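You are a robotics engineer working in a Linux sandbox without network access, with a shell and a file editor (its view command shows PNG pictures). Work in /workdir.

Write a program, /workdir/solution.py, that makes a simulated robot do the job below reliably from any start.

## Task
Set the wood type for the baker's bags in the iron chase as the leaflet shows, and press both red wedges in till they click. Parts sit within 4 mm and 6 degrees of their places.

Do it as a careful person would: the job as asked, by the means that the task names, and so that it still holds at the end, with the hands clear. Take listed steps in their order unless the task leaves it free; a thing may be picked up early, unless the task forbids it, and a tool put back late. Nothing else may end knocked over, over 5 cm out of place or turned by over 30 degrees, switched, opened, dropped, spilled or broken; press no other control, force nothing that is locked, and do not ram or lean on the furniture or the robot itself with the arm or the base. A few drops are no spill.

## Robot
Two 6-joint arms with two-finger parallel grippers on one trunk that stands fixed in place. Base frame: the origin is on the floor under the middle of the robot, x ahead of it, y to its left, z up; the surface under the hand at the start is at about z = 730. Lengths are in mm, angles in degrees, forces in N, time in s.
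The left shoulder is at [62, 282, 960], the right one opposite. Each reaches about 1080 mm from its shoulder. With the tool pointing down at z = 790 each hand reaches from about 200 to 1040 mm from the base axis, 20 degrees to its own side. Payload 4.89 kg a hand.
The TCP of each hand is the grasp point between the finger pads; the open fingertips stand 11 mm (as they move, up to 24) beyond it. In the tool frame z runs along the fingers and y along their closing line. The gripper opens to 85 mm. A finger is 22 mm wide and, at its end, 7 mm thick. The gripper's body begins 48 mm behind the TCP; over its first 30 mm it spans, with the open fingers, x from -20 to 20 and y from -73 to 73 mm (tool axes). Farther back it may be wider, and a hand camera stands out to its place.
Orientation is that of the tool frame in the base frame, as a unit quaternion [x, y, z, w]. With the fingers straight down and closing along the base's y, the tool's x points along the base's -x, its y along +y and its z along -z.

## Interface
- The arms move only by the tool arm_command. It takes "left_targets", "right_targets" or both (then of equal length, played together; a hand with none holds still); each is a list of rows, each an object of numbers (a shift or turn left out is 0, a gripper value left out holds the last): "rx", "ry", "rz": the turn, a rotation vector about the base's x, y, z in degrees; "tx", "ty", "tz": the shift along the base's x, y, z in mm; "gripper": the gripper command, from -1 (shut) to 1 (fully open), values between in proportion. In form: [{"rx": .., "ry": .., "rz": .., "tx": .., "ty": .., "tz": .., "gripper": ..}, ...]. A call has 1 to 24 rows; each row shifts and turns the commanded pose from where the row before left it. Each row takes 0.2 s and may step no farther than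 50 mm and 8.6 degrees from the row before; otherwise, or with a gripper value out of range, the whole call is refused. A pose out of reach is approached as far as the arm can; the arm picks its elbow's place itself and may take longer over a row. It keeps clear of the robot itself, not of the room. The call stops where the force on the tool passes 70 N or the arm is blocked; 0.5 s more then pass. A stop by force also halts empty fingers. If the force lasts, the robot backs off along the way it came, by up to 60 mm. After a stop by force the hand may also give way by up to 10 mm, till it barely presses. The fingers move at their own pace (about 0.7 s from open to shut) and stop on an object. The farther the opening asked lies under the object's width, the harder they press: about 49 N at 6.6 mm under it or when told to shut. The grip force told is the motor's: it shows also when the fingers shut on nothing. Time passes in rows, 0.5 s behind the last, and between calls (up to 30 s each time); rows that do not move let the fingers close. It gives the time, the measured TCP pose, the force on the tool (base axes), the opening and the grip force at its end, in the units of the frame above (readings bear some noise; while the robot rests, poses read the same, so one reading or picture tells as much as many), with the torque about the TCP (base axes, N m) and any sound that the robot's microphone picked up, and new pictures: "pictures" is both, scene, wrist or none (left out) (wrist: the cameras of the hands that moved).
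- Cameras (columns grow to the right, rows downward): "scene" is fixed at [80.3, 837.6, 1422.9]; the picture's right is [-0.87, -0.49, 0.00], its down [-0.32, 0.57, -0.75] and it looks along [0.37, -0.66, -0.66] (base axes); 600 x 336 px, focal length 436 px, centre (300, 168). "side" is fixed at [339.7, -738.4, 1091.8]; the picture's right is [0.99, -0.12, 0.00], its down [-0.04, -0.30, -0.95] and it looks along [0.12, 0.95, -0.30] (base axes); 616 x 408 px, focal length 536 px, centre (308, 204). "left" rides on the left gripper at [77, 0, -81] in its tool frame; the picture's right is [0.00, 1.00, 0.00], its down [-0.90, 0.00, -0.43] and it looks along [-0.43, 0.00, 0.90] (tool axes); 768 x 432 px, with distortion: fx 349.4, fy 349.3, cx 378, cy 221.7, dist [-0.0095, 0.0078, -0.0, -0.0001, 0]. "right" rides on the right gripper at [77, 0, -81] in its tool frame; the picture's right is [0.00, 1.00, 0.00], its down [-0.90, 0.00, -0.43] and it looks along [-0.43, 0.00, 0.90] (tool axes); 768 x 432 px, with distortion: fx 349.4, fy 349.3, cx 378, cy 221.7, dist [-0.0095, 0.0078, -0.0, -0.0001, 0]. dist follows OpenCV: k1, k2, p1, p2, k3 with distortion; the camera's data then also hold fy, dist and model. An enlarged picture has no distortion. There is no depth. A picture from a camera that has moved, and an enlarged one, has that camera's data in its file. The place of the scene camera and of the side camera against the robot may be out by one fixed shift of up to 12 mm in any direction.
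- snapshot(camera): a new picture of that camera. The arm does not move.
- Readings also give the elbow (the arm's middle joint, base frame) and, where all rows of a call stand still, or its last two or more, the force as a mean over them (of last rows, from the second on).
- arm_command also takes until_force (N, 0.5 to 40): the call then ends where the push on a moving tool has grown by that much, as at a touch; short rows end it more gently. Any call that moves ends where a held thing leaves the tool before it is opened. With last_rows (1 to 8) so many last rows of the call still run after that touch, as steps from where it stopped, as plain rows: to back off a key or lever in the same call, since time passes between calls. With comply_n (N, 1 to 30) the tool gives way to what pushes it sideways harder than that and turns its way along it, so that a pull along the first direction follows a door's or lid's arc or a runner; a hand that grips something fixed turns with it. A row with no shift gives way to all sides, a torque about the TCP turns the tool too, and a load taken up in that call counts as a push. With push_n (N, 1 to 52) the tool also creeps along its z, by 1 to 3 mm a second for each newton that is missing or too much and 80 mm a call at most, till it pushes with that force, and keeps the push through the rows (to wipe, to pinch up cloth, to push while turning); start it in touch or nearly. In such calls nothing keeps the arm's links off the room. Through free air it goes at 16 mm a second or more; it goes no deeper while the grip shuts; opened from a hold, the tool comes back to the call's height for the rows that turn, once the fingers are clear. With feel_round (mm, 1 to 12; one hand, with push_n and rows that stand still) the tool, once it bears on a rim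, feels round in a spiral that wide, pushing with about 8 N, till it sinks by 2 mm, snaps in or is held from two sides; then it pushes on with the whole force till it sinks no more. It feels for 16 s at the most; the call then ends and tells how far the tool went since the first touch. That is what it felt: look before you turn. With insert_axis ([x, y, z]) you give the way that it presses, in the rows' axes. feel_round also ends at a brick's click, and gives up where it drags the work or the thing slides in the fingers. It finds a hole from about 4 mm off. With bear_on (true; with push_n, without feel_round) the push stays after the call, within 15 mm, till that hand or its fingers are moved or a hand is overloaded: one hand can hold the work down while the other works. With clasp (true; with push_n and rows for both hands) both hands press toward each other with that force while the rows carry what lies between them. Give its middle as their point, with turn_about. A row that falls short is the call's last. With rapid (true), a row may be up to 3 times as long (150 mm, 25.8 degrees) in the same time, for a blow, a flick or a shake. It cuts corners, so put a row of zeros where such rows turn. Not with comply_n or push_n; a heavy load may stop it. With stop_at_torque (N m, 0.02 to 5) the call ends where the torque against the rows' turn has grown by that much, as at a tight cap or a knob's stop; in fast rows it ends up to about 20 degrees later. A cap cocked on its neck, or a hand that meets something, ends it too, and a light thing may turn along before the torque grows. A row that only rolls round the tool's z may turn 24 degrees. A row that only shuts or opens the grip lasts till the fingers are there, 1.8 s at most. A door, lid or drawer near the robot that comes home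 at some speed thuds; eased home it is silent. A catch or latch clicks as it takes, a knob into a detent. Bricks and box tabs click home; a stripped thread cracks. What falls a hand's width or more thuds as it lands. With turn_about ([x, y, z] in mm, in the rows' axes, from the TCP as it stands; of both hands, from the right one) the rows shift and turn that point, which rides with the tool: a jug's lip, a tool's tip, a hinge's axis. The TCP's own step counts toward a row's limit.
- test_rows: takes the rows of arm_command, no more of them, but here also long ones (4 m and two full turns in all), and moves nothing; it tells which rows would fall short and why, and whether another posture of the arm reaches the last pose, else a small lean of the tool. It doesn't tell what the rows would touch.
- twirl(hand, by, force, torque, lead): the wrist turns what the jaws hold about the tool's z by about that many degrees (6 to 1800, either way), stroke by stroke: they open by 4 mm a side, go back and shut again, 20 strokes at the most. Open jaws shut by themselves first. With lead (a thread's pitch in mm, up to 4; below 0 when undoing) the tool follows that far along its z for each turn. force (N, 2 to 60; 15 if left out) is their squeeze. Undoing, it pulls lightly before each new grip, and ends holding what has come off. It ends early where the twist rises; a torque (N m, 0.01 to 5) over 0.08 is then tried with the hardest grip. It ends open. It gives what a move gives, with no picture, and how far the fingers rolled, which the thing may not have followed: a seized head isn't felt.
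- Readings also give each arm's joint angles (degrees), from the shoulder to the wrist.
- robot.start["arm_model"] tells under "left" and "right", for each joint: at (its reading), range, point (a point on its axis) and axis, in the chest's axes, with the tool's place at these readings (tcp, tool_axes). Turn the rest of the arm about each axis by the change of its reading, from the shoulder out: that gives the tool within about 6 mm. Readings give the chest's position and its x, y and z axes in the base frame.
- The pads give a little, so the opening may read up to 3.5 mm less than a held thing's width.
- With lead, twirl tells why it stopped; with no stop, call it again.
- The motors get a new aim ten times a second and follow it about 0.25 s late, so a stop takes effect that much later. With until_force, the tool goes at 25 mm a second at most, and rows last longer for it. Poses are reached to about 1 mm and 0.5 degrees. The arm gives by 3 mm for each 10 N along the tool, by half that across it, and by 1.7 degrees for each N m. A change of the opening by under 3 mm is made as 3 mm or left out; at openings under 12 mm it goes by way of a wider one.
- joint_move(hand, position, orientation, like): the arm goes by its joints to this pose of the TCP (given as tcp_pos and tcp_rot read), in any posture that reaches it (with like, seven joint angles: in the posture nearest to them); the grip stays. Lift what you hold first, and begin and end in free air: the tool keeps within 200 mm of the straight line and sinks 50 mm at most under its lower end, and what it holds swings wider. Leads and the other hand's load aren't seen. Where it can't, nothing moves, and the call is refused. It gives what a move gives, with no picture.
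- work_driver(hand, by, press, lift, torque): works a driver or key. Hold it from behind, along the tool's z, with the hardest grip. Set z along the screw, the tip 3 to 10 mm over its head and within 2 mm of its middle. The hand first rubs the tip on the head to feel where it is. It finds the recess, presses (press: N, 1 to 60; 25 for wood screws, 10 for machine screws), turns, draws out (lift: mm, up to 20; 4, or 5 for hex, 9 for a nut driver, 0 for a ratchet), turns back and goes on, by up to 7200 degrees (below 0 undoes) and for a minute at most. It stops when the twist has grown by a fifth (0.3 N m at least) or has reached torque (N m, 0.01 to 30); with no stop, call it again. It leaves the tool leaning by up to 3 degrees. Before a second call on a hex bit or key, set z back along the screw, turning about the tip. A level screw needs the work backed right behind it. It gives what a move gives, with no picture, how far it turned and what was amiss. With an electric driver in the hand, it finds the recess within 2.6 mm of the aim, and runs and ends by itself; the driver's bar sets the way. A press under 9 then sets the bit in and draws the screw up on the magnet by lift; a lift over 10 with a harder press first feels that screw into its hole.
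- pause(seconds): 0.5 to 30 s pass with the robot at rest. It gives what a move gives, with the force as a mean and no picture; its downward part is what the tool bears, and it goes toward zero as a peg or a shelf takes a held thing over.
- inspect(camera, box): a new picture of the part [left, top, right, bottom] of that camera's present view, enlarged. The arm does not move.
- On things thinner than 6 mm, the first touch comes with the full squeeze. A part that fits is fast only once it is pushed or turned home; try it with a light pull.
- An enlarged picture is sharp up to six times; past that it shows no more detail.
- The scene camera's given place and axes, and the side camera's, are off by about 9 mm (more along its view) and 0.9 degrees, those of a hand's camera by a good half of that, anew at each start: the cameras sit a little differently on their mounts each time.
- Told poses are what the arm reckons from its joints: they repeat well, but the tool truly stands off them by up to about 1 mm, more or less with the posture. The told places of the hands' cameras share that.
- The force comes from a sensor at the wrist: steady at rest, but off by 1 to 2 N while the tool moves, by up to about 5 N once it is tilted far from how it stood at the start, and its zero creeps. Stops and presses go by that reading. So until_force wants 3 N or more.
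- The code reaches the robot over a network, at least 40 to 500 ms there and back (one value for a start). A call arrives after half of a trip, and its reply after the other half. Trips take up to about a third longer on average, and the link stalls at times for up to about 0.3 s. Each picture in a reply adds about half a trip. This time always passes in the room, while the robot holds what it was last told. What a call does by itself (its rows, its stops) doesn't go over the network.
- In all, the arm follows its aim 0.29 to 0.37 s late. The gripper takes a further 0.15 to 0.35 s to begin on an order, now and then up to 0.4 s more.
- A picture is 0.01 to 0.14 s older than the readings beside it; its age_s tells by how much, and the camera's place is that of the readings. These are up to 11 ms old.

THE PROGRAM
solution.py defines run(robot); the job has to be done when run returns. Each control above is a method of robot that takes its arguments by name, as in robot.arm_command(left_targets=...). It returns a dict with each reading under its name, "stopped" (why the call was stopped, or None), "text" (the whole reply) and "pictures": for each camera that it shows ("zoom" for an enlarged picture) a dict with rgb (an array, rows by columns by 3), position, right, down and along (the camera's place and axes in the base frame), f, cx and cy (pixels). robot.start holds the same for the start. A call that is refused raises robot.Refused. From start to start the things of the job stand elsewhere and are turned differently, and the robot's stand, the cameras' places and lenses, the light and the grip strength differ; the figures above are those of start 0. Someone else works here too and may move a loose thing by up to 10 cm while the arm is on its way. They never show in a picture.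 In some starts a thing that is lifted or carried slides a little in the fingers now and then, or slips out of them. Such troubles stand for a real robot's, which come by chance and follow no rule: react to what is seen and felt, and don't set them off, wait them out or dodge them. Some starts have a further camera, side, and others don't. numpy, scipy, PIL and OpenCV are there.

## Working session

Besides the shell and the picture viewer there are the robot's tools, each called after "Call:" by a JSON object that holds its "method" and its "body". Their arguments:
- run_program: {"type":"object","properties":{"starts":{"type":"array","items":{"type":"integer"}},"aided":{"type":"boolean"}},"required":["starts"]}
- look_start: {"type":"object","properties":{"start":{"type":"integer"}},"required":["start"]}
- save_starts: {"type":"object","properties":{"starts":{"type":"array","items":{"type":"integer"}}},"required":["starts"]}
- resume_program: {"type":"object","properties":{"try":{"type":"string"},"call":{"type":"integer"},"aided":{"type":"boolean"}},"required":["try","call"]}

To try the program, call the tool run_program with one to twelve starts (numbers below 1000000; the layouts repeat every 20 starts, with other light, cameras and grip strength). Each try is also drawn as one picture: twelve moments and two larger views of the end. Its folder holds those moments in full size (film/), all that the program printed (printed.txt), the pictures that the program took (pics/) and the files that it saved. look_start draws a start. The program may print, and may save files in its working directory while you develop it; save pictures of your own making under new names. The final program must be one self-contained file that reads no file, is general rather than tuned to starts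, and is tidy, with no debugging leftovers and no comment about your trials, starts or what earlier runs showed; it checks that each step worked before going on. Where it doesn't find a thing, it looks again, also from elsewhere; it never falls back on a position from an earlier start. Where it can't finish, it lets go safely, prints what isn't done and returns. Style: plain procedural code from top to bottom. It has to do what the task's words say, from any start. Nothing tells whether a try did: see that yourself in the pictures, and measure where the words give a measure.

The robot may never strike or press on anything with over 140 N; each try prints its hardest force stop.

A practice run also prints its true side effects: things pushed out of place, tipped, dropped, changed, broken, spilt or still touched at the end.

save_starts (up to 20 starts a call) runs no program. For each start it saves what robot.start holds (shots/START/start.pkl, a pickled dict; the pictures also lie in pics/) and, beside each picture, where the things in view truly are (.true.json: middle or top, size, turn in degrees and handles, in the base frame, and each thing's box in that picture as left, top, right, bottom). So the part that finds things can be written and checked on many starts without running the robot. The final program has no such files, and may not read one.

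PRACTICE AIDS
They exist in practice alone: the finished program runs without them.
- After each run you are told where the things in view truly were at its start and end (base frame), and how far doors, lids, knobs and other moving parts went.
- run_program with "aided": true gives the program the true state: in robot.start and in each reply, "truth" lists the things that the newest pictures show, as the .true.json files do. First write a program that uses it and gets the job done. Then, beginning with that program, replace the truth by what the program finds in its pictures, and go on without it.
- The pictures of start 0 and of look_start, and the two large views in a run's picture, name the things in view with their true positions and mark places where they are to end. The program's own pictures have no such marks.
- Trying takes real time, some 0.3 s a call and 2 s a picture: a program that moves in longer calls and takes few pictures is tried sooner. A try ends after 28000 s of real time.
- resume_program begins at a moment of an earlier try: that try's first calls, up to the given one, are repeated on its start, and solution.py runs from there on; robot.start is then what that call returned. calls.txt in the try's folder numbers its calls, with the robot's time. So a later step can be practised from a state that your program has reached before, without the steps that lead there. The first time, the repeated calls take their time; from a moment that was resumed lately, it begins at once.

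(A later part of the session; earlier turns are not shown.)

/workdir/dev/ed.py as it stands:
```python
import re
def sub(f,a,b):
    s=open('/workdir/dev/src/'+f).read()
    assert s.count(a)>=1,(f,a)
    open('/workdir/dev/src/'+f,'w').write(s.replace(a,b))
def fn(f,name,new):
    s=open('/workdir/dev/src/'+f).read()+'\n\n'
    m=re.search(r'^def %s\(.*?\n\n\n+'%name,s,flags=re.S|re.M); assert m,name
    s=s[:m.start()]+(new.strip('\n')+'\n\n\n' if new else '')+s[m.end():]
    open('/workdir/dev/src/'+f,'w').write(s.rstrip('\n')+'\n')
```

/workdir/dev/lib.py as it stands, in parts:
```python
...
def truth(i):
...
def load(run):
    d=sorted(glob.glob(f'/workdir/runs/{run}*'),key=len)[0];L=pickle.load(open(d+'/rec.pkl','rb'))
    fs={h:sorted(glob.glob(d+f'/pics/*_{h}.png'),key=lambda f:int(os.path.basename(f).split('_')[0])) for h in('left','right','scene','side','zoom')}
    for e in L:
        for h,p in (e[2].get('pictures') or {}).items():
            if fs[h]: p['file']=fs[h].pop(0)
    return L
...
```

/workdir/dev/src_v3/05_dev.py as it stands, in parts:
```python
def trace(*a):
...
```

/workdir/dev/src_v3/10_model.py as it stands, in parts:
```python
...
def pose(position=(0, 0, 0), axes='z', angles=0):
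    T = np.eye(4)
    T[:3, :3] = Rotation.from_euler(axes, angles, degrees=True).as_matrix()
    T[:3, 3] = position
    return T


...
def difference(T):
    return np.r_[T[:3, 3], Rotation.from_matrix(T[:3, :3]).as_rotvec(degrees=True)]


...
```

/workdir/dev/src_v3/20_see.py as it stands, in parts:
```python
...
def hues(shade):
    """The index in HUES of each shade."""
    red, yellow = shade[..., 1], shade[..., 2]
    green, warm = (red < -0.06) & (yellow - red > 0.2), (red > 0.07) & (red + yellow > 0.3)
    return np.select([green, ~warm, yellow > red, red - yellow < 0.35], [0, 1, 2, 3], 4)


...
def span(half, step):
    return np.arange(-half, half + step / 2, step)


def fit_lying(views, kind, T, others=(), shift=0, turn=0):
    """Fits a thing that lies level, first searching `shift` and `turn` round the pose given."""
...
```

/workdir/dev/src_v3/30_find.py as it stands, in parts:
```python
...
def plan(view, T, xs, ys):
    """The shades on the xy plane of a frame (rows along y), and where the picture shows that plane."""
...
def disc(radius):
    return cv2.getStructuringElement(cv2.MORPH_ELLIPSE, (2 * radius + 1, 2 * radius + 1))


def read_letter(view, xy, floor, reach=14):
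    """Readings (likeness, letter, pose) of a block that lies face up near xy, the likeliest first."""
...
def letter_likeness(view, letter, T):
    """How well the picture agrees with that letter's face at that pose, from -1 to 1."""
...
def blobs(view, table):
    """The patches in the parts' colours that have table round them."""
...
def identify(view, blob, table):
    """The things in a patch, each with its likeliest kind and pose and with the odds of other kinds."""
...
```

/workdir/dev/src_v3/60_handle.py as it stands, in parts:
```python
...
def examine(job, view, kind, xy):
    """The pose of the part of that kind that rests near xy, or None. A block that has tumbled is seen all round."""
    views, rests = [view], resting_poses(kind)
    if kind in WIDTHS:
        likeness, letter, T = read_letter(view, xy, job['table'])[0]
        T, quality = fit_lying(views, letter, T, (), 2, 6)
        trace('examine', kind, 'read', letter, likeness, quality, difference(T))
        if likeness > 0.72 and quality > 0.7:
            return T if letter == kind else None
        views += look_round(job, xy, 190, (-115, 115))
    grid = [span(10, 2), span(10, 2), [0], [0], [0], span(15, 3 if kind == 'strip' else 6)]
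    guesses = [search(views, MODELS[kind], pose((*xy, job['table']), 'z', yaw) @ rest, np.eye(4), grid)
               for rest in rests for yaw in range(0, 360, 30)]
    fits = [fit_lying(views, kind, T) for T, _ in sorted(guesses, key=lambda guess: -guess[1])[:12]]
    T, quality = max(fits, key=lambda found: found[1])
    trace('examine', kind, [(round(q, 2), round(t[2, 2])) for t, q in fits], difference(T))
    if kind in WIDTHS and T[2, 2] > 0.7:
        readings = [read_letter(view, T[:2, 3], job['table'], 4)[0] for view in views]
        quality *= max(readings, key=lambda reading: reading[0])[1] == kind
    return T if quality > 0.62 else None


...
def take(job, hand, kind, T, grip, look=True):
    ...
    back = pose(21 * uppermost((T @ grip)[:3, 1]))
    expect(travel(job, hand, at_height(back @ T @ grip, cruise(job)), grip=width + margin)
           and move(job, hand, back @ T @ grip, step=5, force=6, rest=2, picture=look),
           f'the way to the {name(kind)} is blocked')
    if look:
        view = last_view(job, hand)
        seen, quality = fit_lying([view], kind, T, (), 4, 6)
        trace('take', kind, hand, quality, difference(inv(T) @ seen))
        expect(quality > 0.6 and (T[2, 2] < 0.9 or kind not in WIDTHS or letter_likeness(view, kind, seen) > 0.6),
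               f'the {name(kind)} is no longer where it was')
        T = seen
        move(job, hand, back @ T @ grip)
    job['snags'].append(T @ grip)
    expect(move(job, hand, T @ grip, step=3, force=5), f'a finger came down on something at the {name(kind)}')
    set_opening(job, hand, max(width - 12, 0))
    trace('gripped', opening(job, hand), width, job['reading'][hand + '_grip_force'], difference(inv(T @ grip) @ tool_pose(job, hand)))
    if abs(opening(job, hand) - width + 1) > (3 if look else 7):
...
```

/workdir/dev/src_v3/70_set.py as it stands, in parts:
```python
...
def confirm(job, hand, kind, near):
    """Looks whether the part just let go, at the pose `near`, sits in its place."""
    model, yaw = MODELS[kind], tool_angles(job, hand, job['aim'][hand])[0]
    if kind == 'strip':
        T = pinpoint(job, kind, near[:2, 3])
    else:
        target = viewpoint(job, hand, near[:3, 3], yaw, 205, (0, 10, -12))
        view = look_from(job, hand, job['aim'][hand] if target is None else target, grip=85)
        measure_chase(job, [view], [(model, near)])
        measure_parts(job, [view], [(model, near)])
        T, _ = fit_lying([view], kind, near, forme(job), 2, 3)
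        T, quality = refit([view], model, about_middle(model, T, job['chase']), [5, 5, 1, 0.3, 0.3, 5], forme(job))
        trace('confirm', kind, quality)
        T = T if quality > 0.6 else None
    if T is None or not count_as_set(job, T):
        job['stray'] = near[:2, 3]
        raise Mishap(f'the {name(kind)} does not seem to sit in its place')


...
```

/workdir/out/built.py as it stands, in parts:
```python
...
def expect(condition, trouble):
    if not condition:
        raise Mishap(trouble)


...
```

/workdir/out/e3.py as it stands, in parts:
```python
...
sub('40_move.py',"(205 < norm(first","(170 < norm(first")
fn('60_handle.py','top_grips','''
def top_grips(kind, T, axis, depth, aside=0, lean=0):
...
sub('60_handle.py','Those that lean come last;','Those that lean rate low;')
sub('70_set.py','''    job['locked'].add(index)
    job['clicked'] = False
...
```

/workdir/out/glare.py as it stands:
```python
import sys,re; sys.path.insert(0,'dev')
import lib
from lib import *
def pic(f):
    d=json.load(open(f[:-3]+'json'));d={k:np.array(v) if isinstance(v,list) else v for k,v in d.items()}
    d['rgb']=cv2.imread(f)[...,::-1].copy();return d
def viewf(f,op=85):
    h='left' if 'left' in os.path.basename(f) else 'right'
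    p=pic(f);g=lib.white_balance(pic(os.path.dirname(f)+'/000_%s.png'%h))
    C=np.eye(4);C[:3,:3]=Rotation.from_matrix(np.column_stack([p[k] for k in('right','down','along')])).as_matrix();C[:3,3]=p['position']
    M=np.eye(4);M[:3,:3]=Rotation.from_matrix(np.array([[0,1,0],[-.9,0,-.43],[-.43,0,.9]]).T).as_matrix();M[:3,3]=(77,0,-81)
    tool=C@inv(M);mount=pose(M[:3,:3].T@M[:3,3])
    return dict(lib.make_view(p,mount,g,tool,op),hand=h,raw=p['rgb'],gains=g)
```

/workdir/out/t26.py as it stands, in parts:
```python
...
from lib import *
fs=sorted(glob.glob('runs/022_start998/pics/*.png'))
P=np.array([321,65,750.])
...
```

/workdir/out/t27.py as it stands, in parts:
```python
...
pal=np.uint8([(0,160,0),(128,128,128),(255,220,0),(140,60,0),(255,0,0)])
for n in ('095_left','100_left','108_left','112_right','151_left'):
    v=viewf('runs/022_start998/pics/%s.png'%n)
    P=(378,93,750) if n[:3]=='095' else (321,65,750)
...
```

View /workdir/out/a.png

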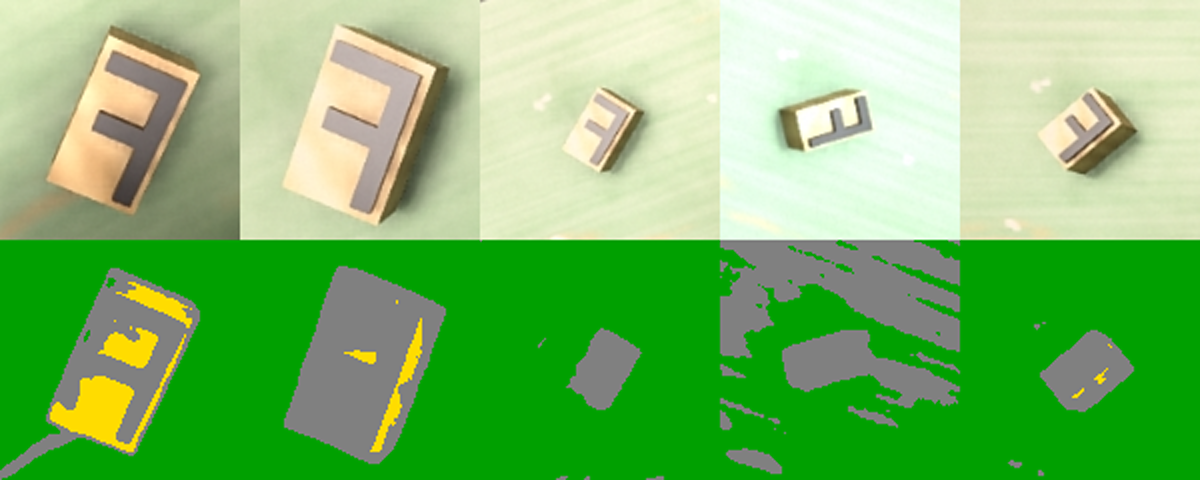

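```bash
cd /workdir && cat > out/t28.py <<'E'
import sys; sys.path.insert(0,'out')
from glare import *
from multiprocessing import Pool
def pale(view,table,found):
    eye=view['pose'][:3,3];xs=span(min(650,round(2*(eye[2]-table-12))),1)
    shade,shown=plan(view,pose((*eye[:2],table+12)),xs,xs);hue=np.where(shown,hues(shade),-1)
    mask=cv2.morphologyEx(cv2.medianBlur(np.uint8(hue>0),5),cv2.MORPH_OPEN,disc(5))
    count,labels,stats,_=cv2.connectedComponentsWithStats(mask);out=[]
    for label in np.flatnonzero((200<stats[:,4])&(stats[:,4]<7000)):
        left,top,width,height,_=stats[label];window=np.s_[max(top-16,0):top+height+16,max(left-16,0):left+width+16]
        patch=np.uint8(labels[window]==label)
        ring=hue[window][(cv2.dilate(patch,disc(15))>cv2.dilate(patch,disc(5)))&shown[window]]
        middle,sides,angle=cv2.minAreaRect(np.argwhere(patch)[:,::-1].astype(np.float32))
        xy=eye[:2]+xs[0]+middle+(window[1].start,window[0].start)
        if (ring==0).sum()>.45*len(ring):
            s=shade[window][patch>0];b=shade[window][(cv2.dilate(patch,disc(3))>0)&shown[window]][:,0]
            out.append(dict(xy=xy,sides=sorted(sides),area=stats[label,4],ring=(ring==0).mean(),mean=s.mean(0),con=np.ptp(np.percentile(b,(3,97))),whole=shown[window][cv2.dilate(patch,disc(3))>0].all(),known=any(norm(f['xy']-xy)<max(sides)/2+5 for f in found)))
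    return out
def one(d):
    n=int(d.split('start')[1]);T=[(k,c) for k,c,_ in truth(n%20)];rows=[];miss=[];tot=0
    fs=[f for f in sorted(glob.glob(d+'/pics/*.png')) if ('left' in f or 'right' in f) and '/000_' not in f]
    if n==998 and '022' in d: fs=[d+'/pics/%s.png'%k for k in('100_left','108_left','112_right','151_left','154_right','200_left','204_right')];T=[(k,np.array((321,65,742)) if k=='F' else c) for k,c in T]
    else: fs=fs[:4]+fs[4:16:3]
    for f in fs:
        v=viewf(f);B=blobs(v,730);P=pale(v,730,B)
        for p in P:
            k,c=min(T,key=lambda t:norm(t[1][:2]-p['xy']));rows.append((f,k if norm(c[:2]-p['xy'])<25 else None,p))
        for k,c in T:
            if k not in WIDTHS and k not in('strip','wedge'): continue
            r=75 if k=='strip' else 30
            if norm(c[:2]-v['pose'][:2,3])>1.3*(v['pose'][2,3]-740) or not plan(v,pose(c),span(r,10),span(r,10))[1].all(): continue
            tot+=1;fam='block' if k in WIDTHS else k
            if not any(b['family']==fam and norm(b['xy']-c[:2])<30 for b in B): miss.append((f,k,c,any(norm(p['xy']-c[:2])<25 for p in P)))
    return rows,miss,tot
if __name__=='__main__':
    ds=[d for d in sorted(glob.glob('runs/0*')) if int(d[5:8])>=14]
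    seen=set();ds=[d for d in ds if d[9:] not in seen and not seen.add(d[9:])]
    with Pool(2) as p: R=p.map(one,ds)
    pickle.dump(R,open('out/pale.pkl','wb'));print(len(ds))
E
OMP_NUM_THREADS=1 timeout 570 python out/t28.py && cat > out/t29.py <<'E'
import pickle,numpy as np
np.set_printoptions(precision=2,suppress=True,linewidth=200)
R=pickle.load(open('out/pale.pkl','rb'));rows=sum((r[0] for r in R),[]);miss=sum((r[1] for r in R),[])
print('things',sum(r[2] for r in R),'missed',len(miss),'with pale patch',sum(m[3] for m in miss))
from collections import Counter
print(Counter(m[1] for m in miss)); print(Counter(m[0][5:].split('/')[0] for m in miss))
new=[r for r in rows if not r[2]['known'] and r[2]['whole']]
print('new whole',len(new),'true',sum(r[1] is not None for r in new))
for f,k,p in [r for r in new if r[1] is not None][:30]: print(f[5:].replace('/pics',''),k,p['xy'].round(),np.round(p['sides']),p['mean'],'%.2f %.2f'%(p['con'],p['ring']))
ph=[r for r in new if r[1] is None];print('phantom con',np.percentile([r[2]['con'] for r in ph],[10,50,75,90,95,99]))
for name,sel in(('block',lambda k:k and len(k)==1),('wedge',lambda k:k=='wedge'),('strip',lambda k:k=='strip')):
    A=np.array([np.r_[p['con'],p['sides'],p['mean'][1:],p['mean'][1]-p['mean'][2]] for f,k,p in rows if sel(k) and p['whole']]);print(name,len(A));print(np.percentile(A,[0.5,5,50,95,99.5],axis=0))
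E
python out/t29.py
```

```text
46
things 1061 missed 19 with pale patch 19
Counter({'F': 7, 'A': 4, 'D': 3, 'R': 2, 'S': 1, 'H': 1, 'E': 1})
Counter({'022_start998': 8, '022_start34': 3, '014_start14': 2, '017_start25': 2, '014_start15': 1, '018_start31': 1, '018_start35': 1, '018_start37': 1})
new whole 33 true 19
014_start14/001_left.png D [388. 151.] [34. 49.] [1.69 0.04 0.23] 0.33 1.00
014_start14/005_right.png A [ 394. -222.] [31. 46.] [1.68 0.04 0.22] 0.22 1.00
017_start25/002_left.png F [534. 208.] [27. 46.] [1.73 0.02 0.22] 0.35 1.00
017_start25/002_left.png D [548. 341.] [31. 45.] [1.66 0.04 0.21] 0.42 1.00
017_start25/005_right.png S [ 348. -146.] [32. 46.] [1.72 0.02 0.23] 0.33 1.00
018_start31/002_left.png R [587. 212.] [32. 48.] [1.64 0.05 0.19] 0.34 1.00
018_start35/006_right.png A [ 546. -297.] [31. 46.] [1.66 0.03 0.2 ] 0.35 1.00
018_start37/005_right.png H [ 318. -367.] [38. 43.] [1.7  0.03 0.22] 0.36 0.98
022_start34/001_left.png D [389. 147.] [32. 48.] [1.71 0.02 0.22] 0.30 1.00
022_start34/001_left.png R [399. 335.] [31. 45.] [1.69 0.04 0.2 ] 0.18 1.00
022_start34/005_right.png A [ 395. -224.] [31. 46.] [1.71 0.03 0.2 ] 0.19 1.00
022_start998/100_left.png F [322.  62.] [29. 46.] [1.74 0.   0.2 ] 0.35 1.00
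022_start998/108_left.png F [325.  62.] [29. 44.] [ 1.75 -0.02  0.2 ] 0.32 1.00
022_start998/112_right.png F [317.  87.] [ 40. 107.] [ 1.78 -0.01  0.19] 0.28 0.90
022_start998/151_left.png F [325.  63.] [33. 47.] [1.68 0.   0.27] 0.36 1.00
022_start998/154_right.png E [ 430. -251.] [28. 45.] [1.72 0.02 0.2 ] 0.18 1.00
022_start998/154_right.png F [321.  61.] [31. 55.] [1.66 0.01 0.3 ] 0.34 1.00
022_start998/200_left.png F [324.  62.] [29. 44.] [ 1.73 -0.01  0.21] 0.32 1.00
022_start998/204_right.png F [322.  61.] [30. 52.] [1.71 0.   0.25] 0.32 1.00
phantom con [0.01 0.07 0.2  0.48 0.5  0.5 ]
block 909
[[ 0.18 27.48 43.57  0.    0.2  -0.29]
 [ 0.23 29.08 44.9   0.04  0.22 -0.26]
 [ 0.31 35.   49.03  0.08  0.29 -0.22]
 [ 0.46 45.41 59.88  0.1   0.35 -0.17]
 [ 0.52 48.83 67.26  0.11  0.38 -0.15]]
wedge 157
[[ 0.07 23.65 32.22  0.4   0.13  0.24]
 [ 0.1  25.87 33.94  0.45  0.15  0.29]
 [ 0.25 28.53 37.22  0.56  0.19  0.36]
 [ 0.41 33.73 45.32  0.67  0.23  0.46]
 [ 0.47 35.3  47.27  0.7   0.25  0.5 ]]
strip 120
[[  0.11  17.84 135.42   0.17   0.18  -0.04]
 [  0.12  18.43 136.69   0.19   0.21  -0.04]
 [  0.22  20.2  140.52   0.24   0.25  -0.01]
 [  0.35  27.08 146.07   0.27   0.29   0.02]
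 [  0.4   30.23 148.98   0.28   0.31   0.03]]
```

```bash
cd /workdir && cat >> out/t29.py <<'E'
print('----')
for f,k,p in ph: print(f[5:].replace('/pics',''),p['xy'].round(),np.round(p['sides']),p['mean'],'%.2f %.2f'%(p['con'],p['ring']))
E
python out/t29.py | sed -n '/----/,$p'; grep -n "def blobs" -A24 dev/src/30_find.py | head -3
```

```text
----
014_start13/006_right.png [ 765. -641.] [14. 21.] [ 1.32 -0.11  0.06] 0.04 0.54
018_start30/002_left.png [709. -61.] [13. 82.] [ 1.51 -0.06  0.07] 0.45 0.51
018_start37/001_left.png [558. 617.] [20. 24.] [ 1.54 -0.06  0.12] 0.04 0.70
018_start37/002_left.png [647.   7.] [11. 25.] [ 1.56 -0.06  0.07] 0.49 0.49
018_start37/002_left.png [1046.  245.] [32. 41.] [ 1.41 -0.05  0.17] 0.19 0.50
018_start37/002_left.png [1027.  299.] [15. 23.] [ 1.33 -0.04  0.16] 0.15 0.59
018_start37/006_right.png [1013. -238.] [28. 40.] [ 1.38 -0.04  0.16] 0.20 0.65
018_start37/006_right.png [1040. -220.] [15. 16.] [ 1.48 -0.04  0.18] 0.03 0.53
018_start37/006_right.png [902.  87.] [12. 23.] [ 1.62 -0.05  0.2 ] 0.10 0.48
022_start626/002_left.png [698. -23.] [12. 67.] [ 1.53 -0.06  0.07] 0.50 0.52
022_start998/112_right.png [ 277. -234.] [17. 59.] [ 1.84 -0.05  0.12] 0.01 0.93
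022_start998/112_right.png [ 247. -190.] [14. 34.] [ 1.84 -0.05  0.13] 0.01 0.84
022_start998/112_right.png [ 320. -121.] [19. 41.] [ 1.84 -0.05  0.13] 0.01 0.76
022_start998/112_right.png [353. -86.] [16. 26.] [ 1.84 -0.04  0.12] 0.01 0.86
62:def blobs(view, table):
63-    """The patches in the parts' colours that have table round them."""
64-    eye = view['pose'][:3, 3]
```

```bash
cd /workdir && python - <<'E'
import sys; sys.path.insert(0,'dev')
from ed import *
fn('30_find.py','blobs','''
def patches(mask, shade, hue, corner):
    """The patches of a part's size in a plan's mask, each with its shape and the share of table round it."""
    _, labels, stats, _ = cv2.connectedComponentsWithStats(mask)
    for label in np.flatnonzero((200 < stats[:, 4]) & (stats[:, 4] < 7000)):
        left, top, width, height, _ = stats[label]
        window = np.s_[max(top - 16, 0):top + height + 16, max(left - 16, 0):left + width + 16]
        patch, shown = np.uint8(labels[window] == label), hue[window] >= 0
        ring = hue[window][(cv2.dilate(patch, disc(15)) > cv2.dilate(patch, disc(5))) & shown]
        middle, sides, angle = cv2.minAreaRect(np.argwhere(patch)[:, ::-1].astype(np.float32))
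        rimmed = cv2.dilate(patch, disc(3)) > 0
        yield dict(xy=corner + middle + (window[1].start, window[0].start), yaw=angle + 90 * (sides[1] > sides[0]),
                   length=max(sides), width=min(sides), whole=shown[rimmed].all(),
                   contrast=np.ptp(np.percentile(shade[window][rimmed][:, 0], (3, 97))),
                   table=(ring == 0).sum() / max(len(ring), 1))


def blobs(view, table):
    """The patches in the parts' colours that have table round them.

    Glare washes the colour out of wood, so any other patch that stands out well is taken for a block.
    """
    eye = view['pose'][:3, 3]
    xs = span(min(650, round(2 * (eye[2] - table - 12))), 1)
    shade, shown = plan(view, pose((*eye[:2], table + 12)), xs, xs)
    hue, corner, found = np.where(shown, hues(shade), -1), eye[:2] + xs[0], []
    for family in HUES[2:]:
        mask = cv2.medianBlur(np.uint8(hue == HUES.index(family)), 3)
        mask = cv2.morphologyEx(cv2.morphologyEx(mask, cv2.MORPH_CLOSE, disc(4)), cv2.MORPH_OPEN, disc(3))
        found += [dict(patch, family=family) for patch in patches(mask, shade, hue, corner)
                  if patch['table'] > 0.45 and (family != 'strip' or patch['length'] > 70)]
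    mask = cv2.morphologyEx(cv2.medianBlur(np.uint8(hue > 0), 5), cv2.MORPH_OPEN, disc(5))
    for patch in patches(mask, shade, hue, corner):
        inner = [blob for blob in found if norm(blob['xy'] - patch['xy']) < patch['length'] / 2 + 5]
        if (patch['whole'] and patch['table'] > 0.8 and patch['width'] > 22 and patch['contrast'] > 0.12
                and all(blob['family'] == 'block' and blob['length'] < 38 for blob in inner)):
            found = [blob for blob in found if not any(blob is other for other in inner)]
            found.append(dict(patch, family='block'))
    return found
''')
E
cat > out/t30.py <<'E'
import sys; sys.path.insert(0,'out')
from glare import *
from multiprocessing import Pool
def one(d):
    n=int(d.split('start')[1]);T=[(k,c) for k,c,_ in truth(n%20)];out=[];tot=0
    fs=[f for f in sorted(glob.glob(d+'/pics/*.png')) if ('left' in f or 'right' in f) and '/000_' not in f]
    if n==998 and '022' in d: fs=[d+'/pics/%s.png'%k for k in('100_left','108_left','112_right','151_left','154_right','200_left','204_right')];T=[(k,np.array((321,65,742)) if k=='F' else c) for k,c in T]
    else: fs=fs[:4]
    for f in fs:
        v=viewf(f);B=blobs(v,730);th=[t for b in B if b['whole'] and norm(b['xy']-v['pose'][:2,3])<600 for t in identify(v,b,730)]
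        for k,c in T:
            if k not in WIDTHS and k not in('strip','wedge'): continue
            r=75 if k=='strip' else 30
            if norm(c[:2]-v['pose'][:2,3])>1.3*(v['pose'][2,3]-740) or not plan(v,pose(c),span(r,10),span(r,10))[1].all(): continue
            tot+=1;near=[t for t in th if norm(t['xy']-c[:2])<25]
            if not any(t['odds'].get(k,-1)>-.12 for t in near): out.append('miss %s %s %s'%(f[5:],k,[(t['kind'],t['xy'].round()) for t in near]))
        for t in th:
            if all(norm(t['xy']-c[:2])>25 for k,c in T) and t['xy'][0]<950: out.append('extra %s %s %s %.0f'%(f[5:],t['kind'],t['xy'].round(),t['length']))
    return out,tot
ds=[d for d in sorted(glob.glob('runs/0*')) if int(d[5:8])>=14]
seen=set();ds=[d for d in ds if d[9:] not in seen and not seen.add(d[9:])]
with Pool(2) as p: R=p.map(one,ds)
print(sum(r[1] for r in R));L=sum((r[0] for r in R),[]);print(len(L));print('\n'.join(l.replace('/pics','') for l in L[:30]))
E
OMP_NUM_THREADS=1 timeout 575 python out/t30.py
```

```text
951
114
extra 014_start10/005_right.png P [ 487. -257.] 42
extra 014_start10/006_right.png D [651.  34.] 75
extra 014_start12/005_right.png N [ 612. -203.] 47
extra 014_start12/007_right.png N [ 617. -202.] 43
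extra 014_start12/007_right.png D [702. 133.] 133
extra 014_start12/007_right.png D [610. 118.] 133
extra 014_start13/002_left.png N [ 727. -113.] 45
miss 014_start13/005_right.png R []
extra 014_start13/005_right.png D [ 704. -336.] 29
extra 014_start13/005_right.png D [ 689. -233.] 37
extra 014_start13/006_right.png N [ 723. -101.] 44
extra 014_start14/005_right.png P [ 487. -200.] 41
extra 014_start15/005_right.png D [ 710. -268.] 39
extra 014_start15/005_right.png P [ 482. -200.] 41
extra 014_start15/005_right.png D [371. 141.] 135
extra 014_start15/005_right.png D [454.  94.] 135
miss 014_start15/006_right.png A []
extra 014_start16/006_right.png N [ 722. -161.] 45
extra 014_start17/005_right.png P [ 483. -203.] 41
extra 014_start17/005_right.png N [ 561. -204.] 45
extra 014_start17/006_right.png D [ 769. -729.] 25
extra 014_start17/006_right.png N [ 561. -204.] 46
extra 014_start18/006_right.png N [ 614. -158.] 42
extra 014_start19/005_right.png N [ 568. -253.] 45
extra 014_start19/006_right.png N [ 569. -253.] 46
extra 014_start21/001_left.png P [ 579. -105.] 47
extra 014_start21/002_left.png D [795. -72.] 134
extra 014_start21/002_left.png D [ 712. -116.] 134
miss 014_start21/007_right.png E []
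extra 014_start21/007_right.png P [ 593. -102.] 44
```

```bash
cd /workdir && cat > out/t31.py <<'E'
import sys; sys.path.insert(0,'out')
from glare import *
from multiprocessing import Pool
G=dict(vars(lib));exec(open('dev/src_v3/30_find.py').read(),G);old=G['blobs']
def one(d):
    n=int(d.split('start')[1]);T=[(k,c) for k,c,_ in truth(n%20)];out=[]
    fs=[f for f in sorted(glob.glob(d+'/pics/*.png')) if ('left' in f or 'right' in f) and '/000_' not in f]
    if n==998 and '022' in d: fs=[d+'/pics/%s.png'%k for k in('100_left','108_left','112_right','151_left','154_right','200_left','204_right')];T=[(k,np.array((321,65,742)) if k=='F' else c) for k,c in T]
    else: fs=fs[:4]+fs[4:16:4]
    for f in fs:
        v=viewf(f);B=blobs(v,730);O=old(v,730)
        for b in B:
            if any(norm(b['xy']-o['xy'])<.01 for o in O) or norm(b['xy']-[c for k,c in T if k=='chase'][0][:2])<90: continue
            k,c=min(T,key=lambda t:norm(t[1][:2]-b['xy']));th=identify(v,b,730)
            out.append((any(t['kind']==k and norm(t['xy']-c[:2])<12 for t in th) and len(th)==1,'%s true %s %.0f: %s %.0f %.0f'%(f[5:].replace('/pics',''),k,norm(c[:2]-b['xy']),[(t['kind'],t['xy'].round().tolist()) for t in th],b['width'],b['length'])))
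    return out
ds=[d for d in sorted(glob.glob('runs/0*')) if int(d[5:8])>=14]
seen=set();ds=[d for d in ds if d[9:] not in seen and not seen.add(d[9:])]
with Pool(2) as p: L=sum(p.map(one,ds),[])
print(len(L),'new; right:',sum(l[0] for l in L));print('\n'.join(l[1] for l in L if not l[0]))
E
OMP_NUM_THREADS=1 timeout 575 python out/t31.py
cat > out/t32.py <<'E'
import sys; sys.path.insert(0,'out')
from glare import *
for n,op in(('100_left',85),('098_left',54),('108_left',85),('112_right',85)):
    v=viewf('runs/022_start998/pics/%s.png'%n,op)
    l,k,T=read_letter(v,np.array((321,65)),730)[0];T,q=fit_lying([v],k,T,(),2,6);print(n,k,l,q,difference(T),letter_likeness(v,k,T))
E
python out/t32.py
```

```text
123 new; right: 114
014_start15/006_right.png true N 13: [('N', [557.0, -200.0])] 35 47
014_start17/006_right.png true A 77: [('N', [561.0, -204.0])] 34 46
014_start17/026_right.png true A 75: [('N', [561.0, -206.0])] 32 45
014_start19/006_right.png true P 79: [('N', [569.0, -253.0])] 33 46
018_start37/005_right.png true S 84: [('P', [480.0, -210.0])] 30 45
018_start37/006_right.png true A 72: [('N', [564.0, -213.0])] 33 44
018_start39/006_right.png true P 76: [('N', [567.0, -257.0])] 33 46
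022_start57/006_right.png true A 74: [('N', [563.0, -201.0])] 36 49
022_start998/112_right.png true F 22: [('F', [322.0, 62.0]), ('D', [311.0, 120.0])] 40 107
100_left F 0.8790894746780396 0.725031597754148 [321.88  63.08 730.01  -0.    -0.    37.68] 0.9092367449528664
098_left F 0.9295114874839783 0.8677970476532729 [321.77  66.05 730.01   0.     0.    37.66] 0.946956970759215
108_left F 0.8382186889648438 0.6426577938366773 [324.63  62.12 730.     0.    -0.    37.65] 0.8289788076432473
112_right F 0.9023180603981018 0.6964459355855219 [322.55  60.69 730.     0.    -0.    37.58] 0.9014508577252811
```

```bash
cd /workdir && cat > out/t33.py <<'E'
import glob,re,numpy as np
E=[];K=[];C=[];H=[]
for f in sorted(glob.glob('runs/0*/trace.txt')):
    if int(f[5:8])<14: continue
    for l in open(f):
        m=re.match(r'\[(\d+)\] examine (\w) read (\w) ([\d.]+) ([\d.]+)',l)
        if m: E.append((float(m[4]),float(m[5]),f[5:-10],m[1],m[2],m[3]))
        m=re.match(r'\[(\d+)\] take (\w+) \w+ ([\d.]+)',l)
        if m: K.append((float(m[3]),f[5:-10],m[1],m[2]))
        m=re.match(r'\[(\d+)\] confirm (\w+) ([\d.]+)',l)
        if m: C.append((float(m[3]),f[5:-10],m[1],m[2]))
        m=re.match(r'\[(\d+)\] chase ([\d.]+)',l)
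        if m: H.append((float(m[2]),f[5:-10],m[1]))
print(len(E),'examine: like>.72,q<.8',sorted((e[0],e[1],e[2][:3]+e[2][9:],e[3]) for e in E if e[0]>.72 and e[1]<.8))
print('like<=.72',sorted((e[0],e[1]) for e in E if e[0]<=.72)[-12:])
print('like .72-.85',sorted((e[0],e[1]) for e in E if .72<e[0]<=.85))
print(len(K),'take',sorted((k[0],k[3]) for k in K if k[0]<.8))
print(len(C),'confirm',sorted((k[0],k[3]) for k in C if k[0]<.8))
print(len(H),'chase',sorted(k[0] for k in H if k[0]<.7))
E
python out/t33.py
```

```text
564 examine: like>.72,q<.8 []
like<=.72 [(0.58, 0.2), (0.58, 0.21), (0.58, 0.27), (0.59, 0.15), (0.59, 0.16), (0.59, 0.19), (0.59, 0.19), (0.59, 0.19), (0.59, 0.2), (0.59, 0.22), (0.59, 0.25), (0.59, 0.28)]
like .72-.85 []
816 take [(0.0, 'B'), (0.0, 'B'), (0.0, 'B'), (0.0, 'E'), (0.0, 'E'), (0.0, 'F'), (0.0, 'F'), (0.0, 'H'), (0.0, 'R'), (0.0, 'R'), (0.0, 'R'), (0.0, 'R'), (0.0, 'R'), (0.0, 'R'), (0.0, 'S'), (0.0, 'S'), (0.0, 'S'), (0.0, 'wedge'), (0.68, 'wedge'), (0.75, 'wedge'), (0.76, 'E'), (0.77, 'wedge')]
470 confirm [(0.61, 'wedge'), (0.63, 'wedge'), (0.65, 'wedge'), (0.71, 'wedge'), (0.73, 'wedge'), (0.73, 'wedge'), (0.74, 'E'), (0.74, 'wedge'), (0.76, 'wedge'), (0.76, 'wedge'), (0.76, 'wedge'), (0.79, 'D')]
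1123 chase [0.19, 0.3, 0.32, 0.34, 0.34, 0.36, 0.39, 0.39, 0.39, 0.4, 0.41, 0.42, 0.43, 0.44, 0.48, 0.5, 0.51, 0.53, 0.54, 0.55, 0.55, 0.56, 0.57, 0.59, 0.59, 0.59, 0.59, 0.6, 0.6, 0.61, 0.61, 0.62, 0.64, 0.64, 0.64, 0.64, 0.68, 0.69]
```

```bash
cd /workdir && python - <<'E'
import sys; sys.path.insert(0,'dev')
from ed import *
sub('60_handle.py',"likeness > 0.72 and quality > 0.7:","likeness > 0.72 and quality > 0.5:")
sub('60_handle.py',"expect(quality > 0.6 and (T[2, 2] < 0.9","expect(quality > 0.5 and (T[2, 2] < 0.9")
sub('70_set.py',"T = T if quality > 0.6 else None","T = T if quality > 0.5 else None")
E
python dev/build.py out/built.py; cp out/stub.py solution.py
```

```text
undefined []
unused ['run']
long [] 1840
```

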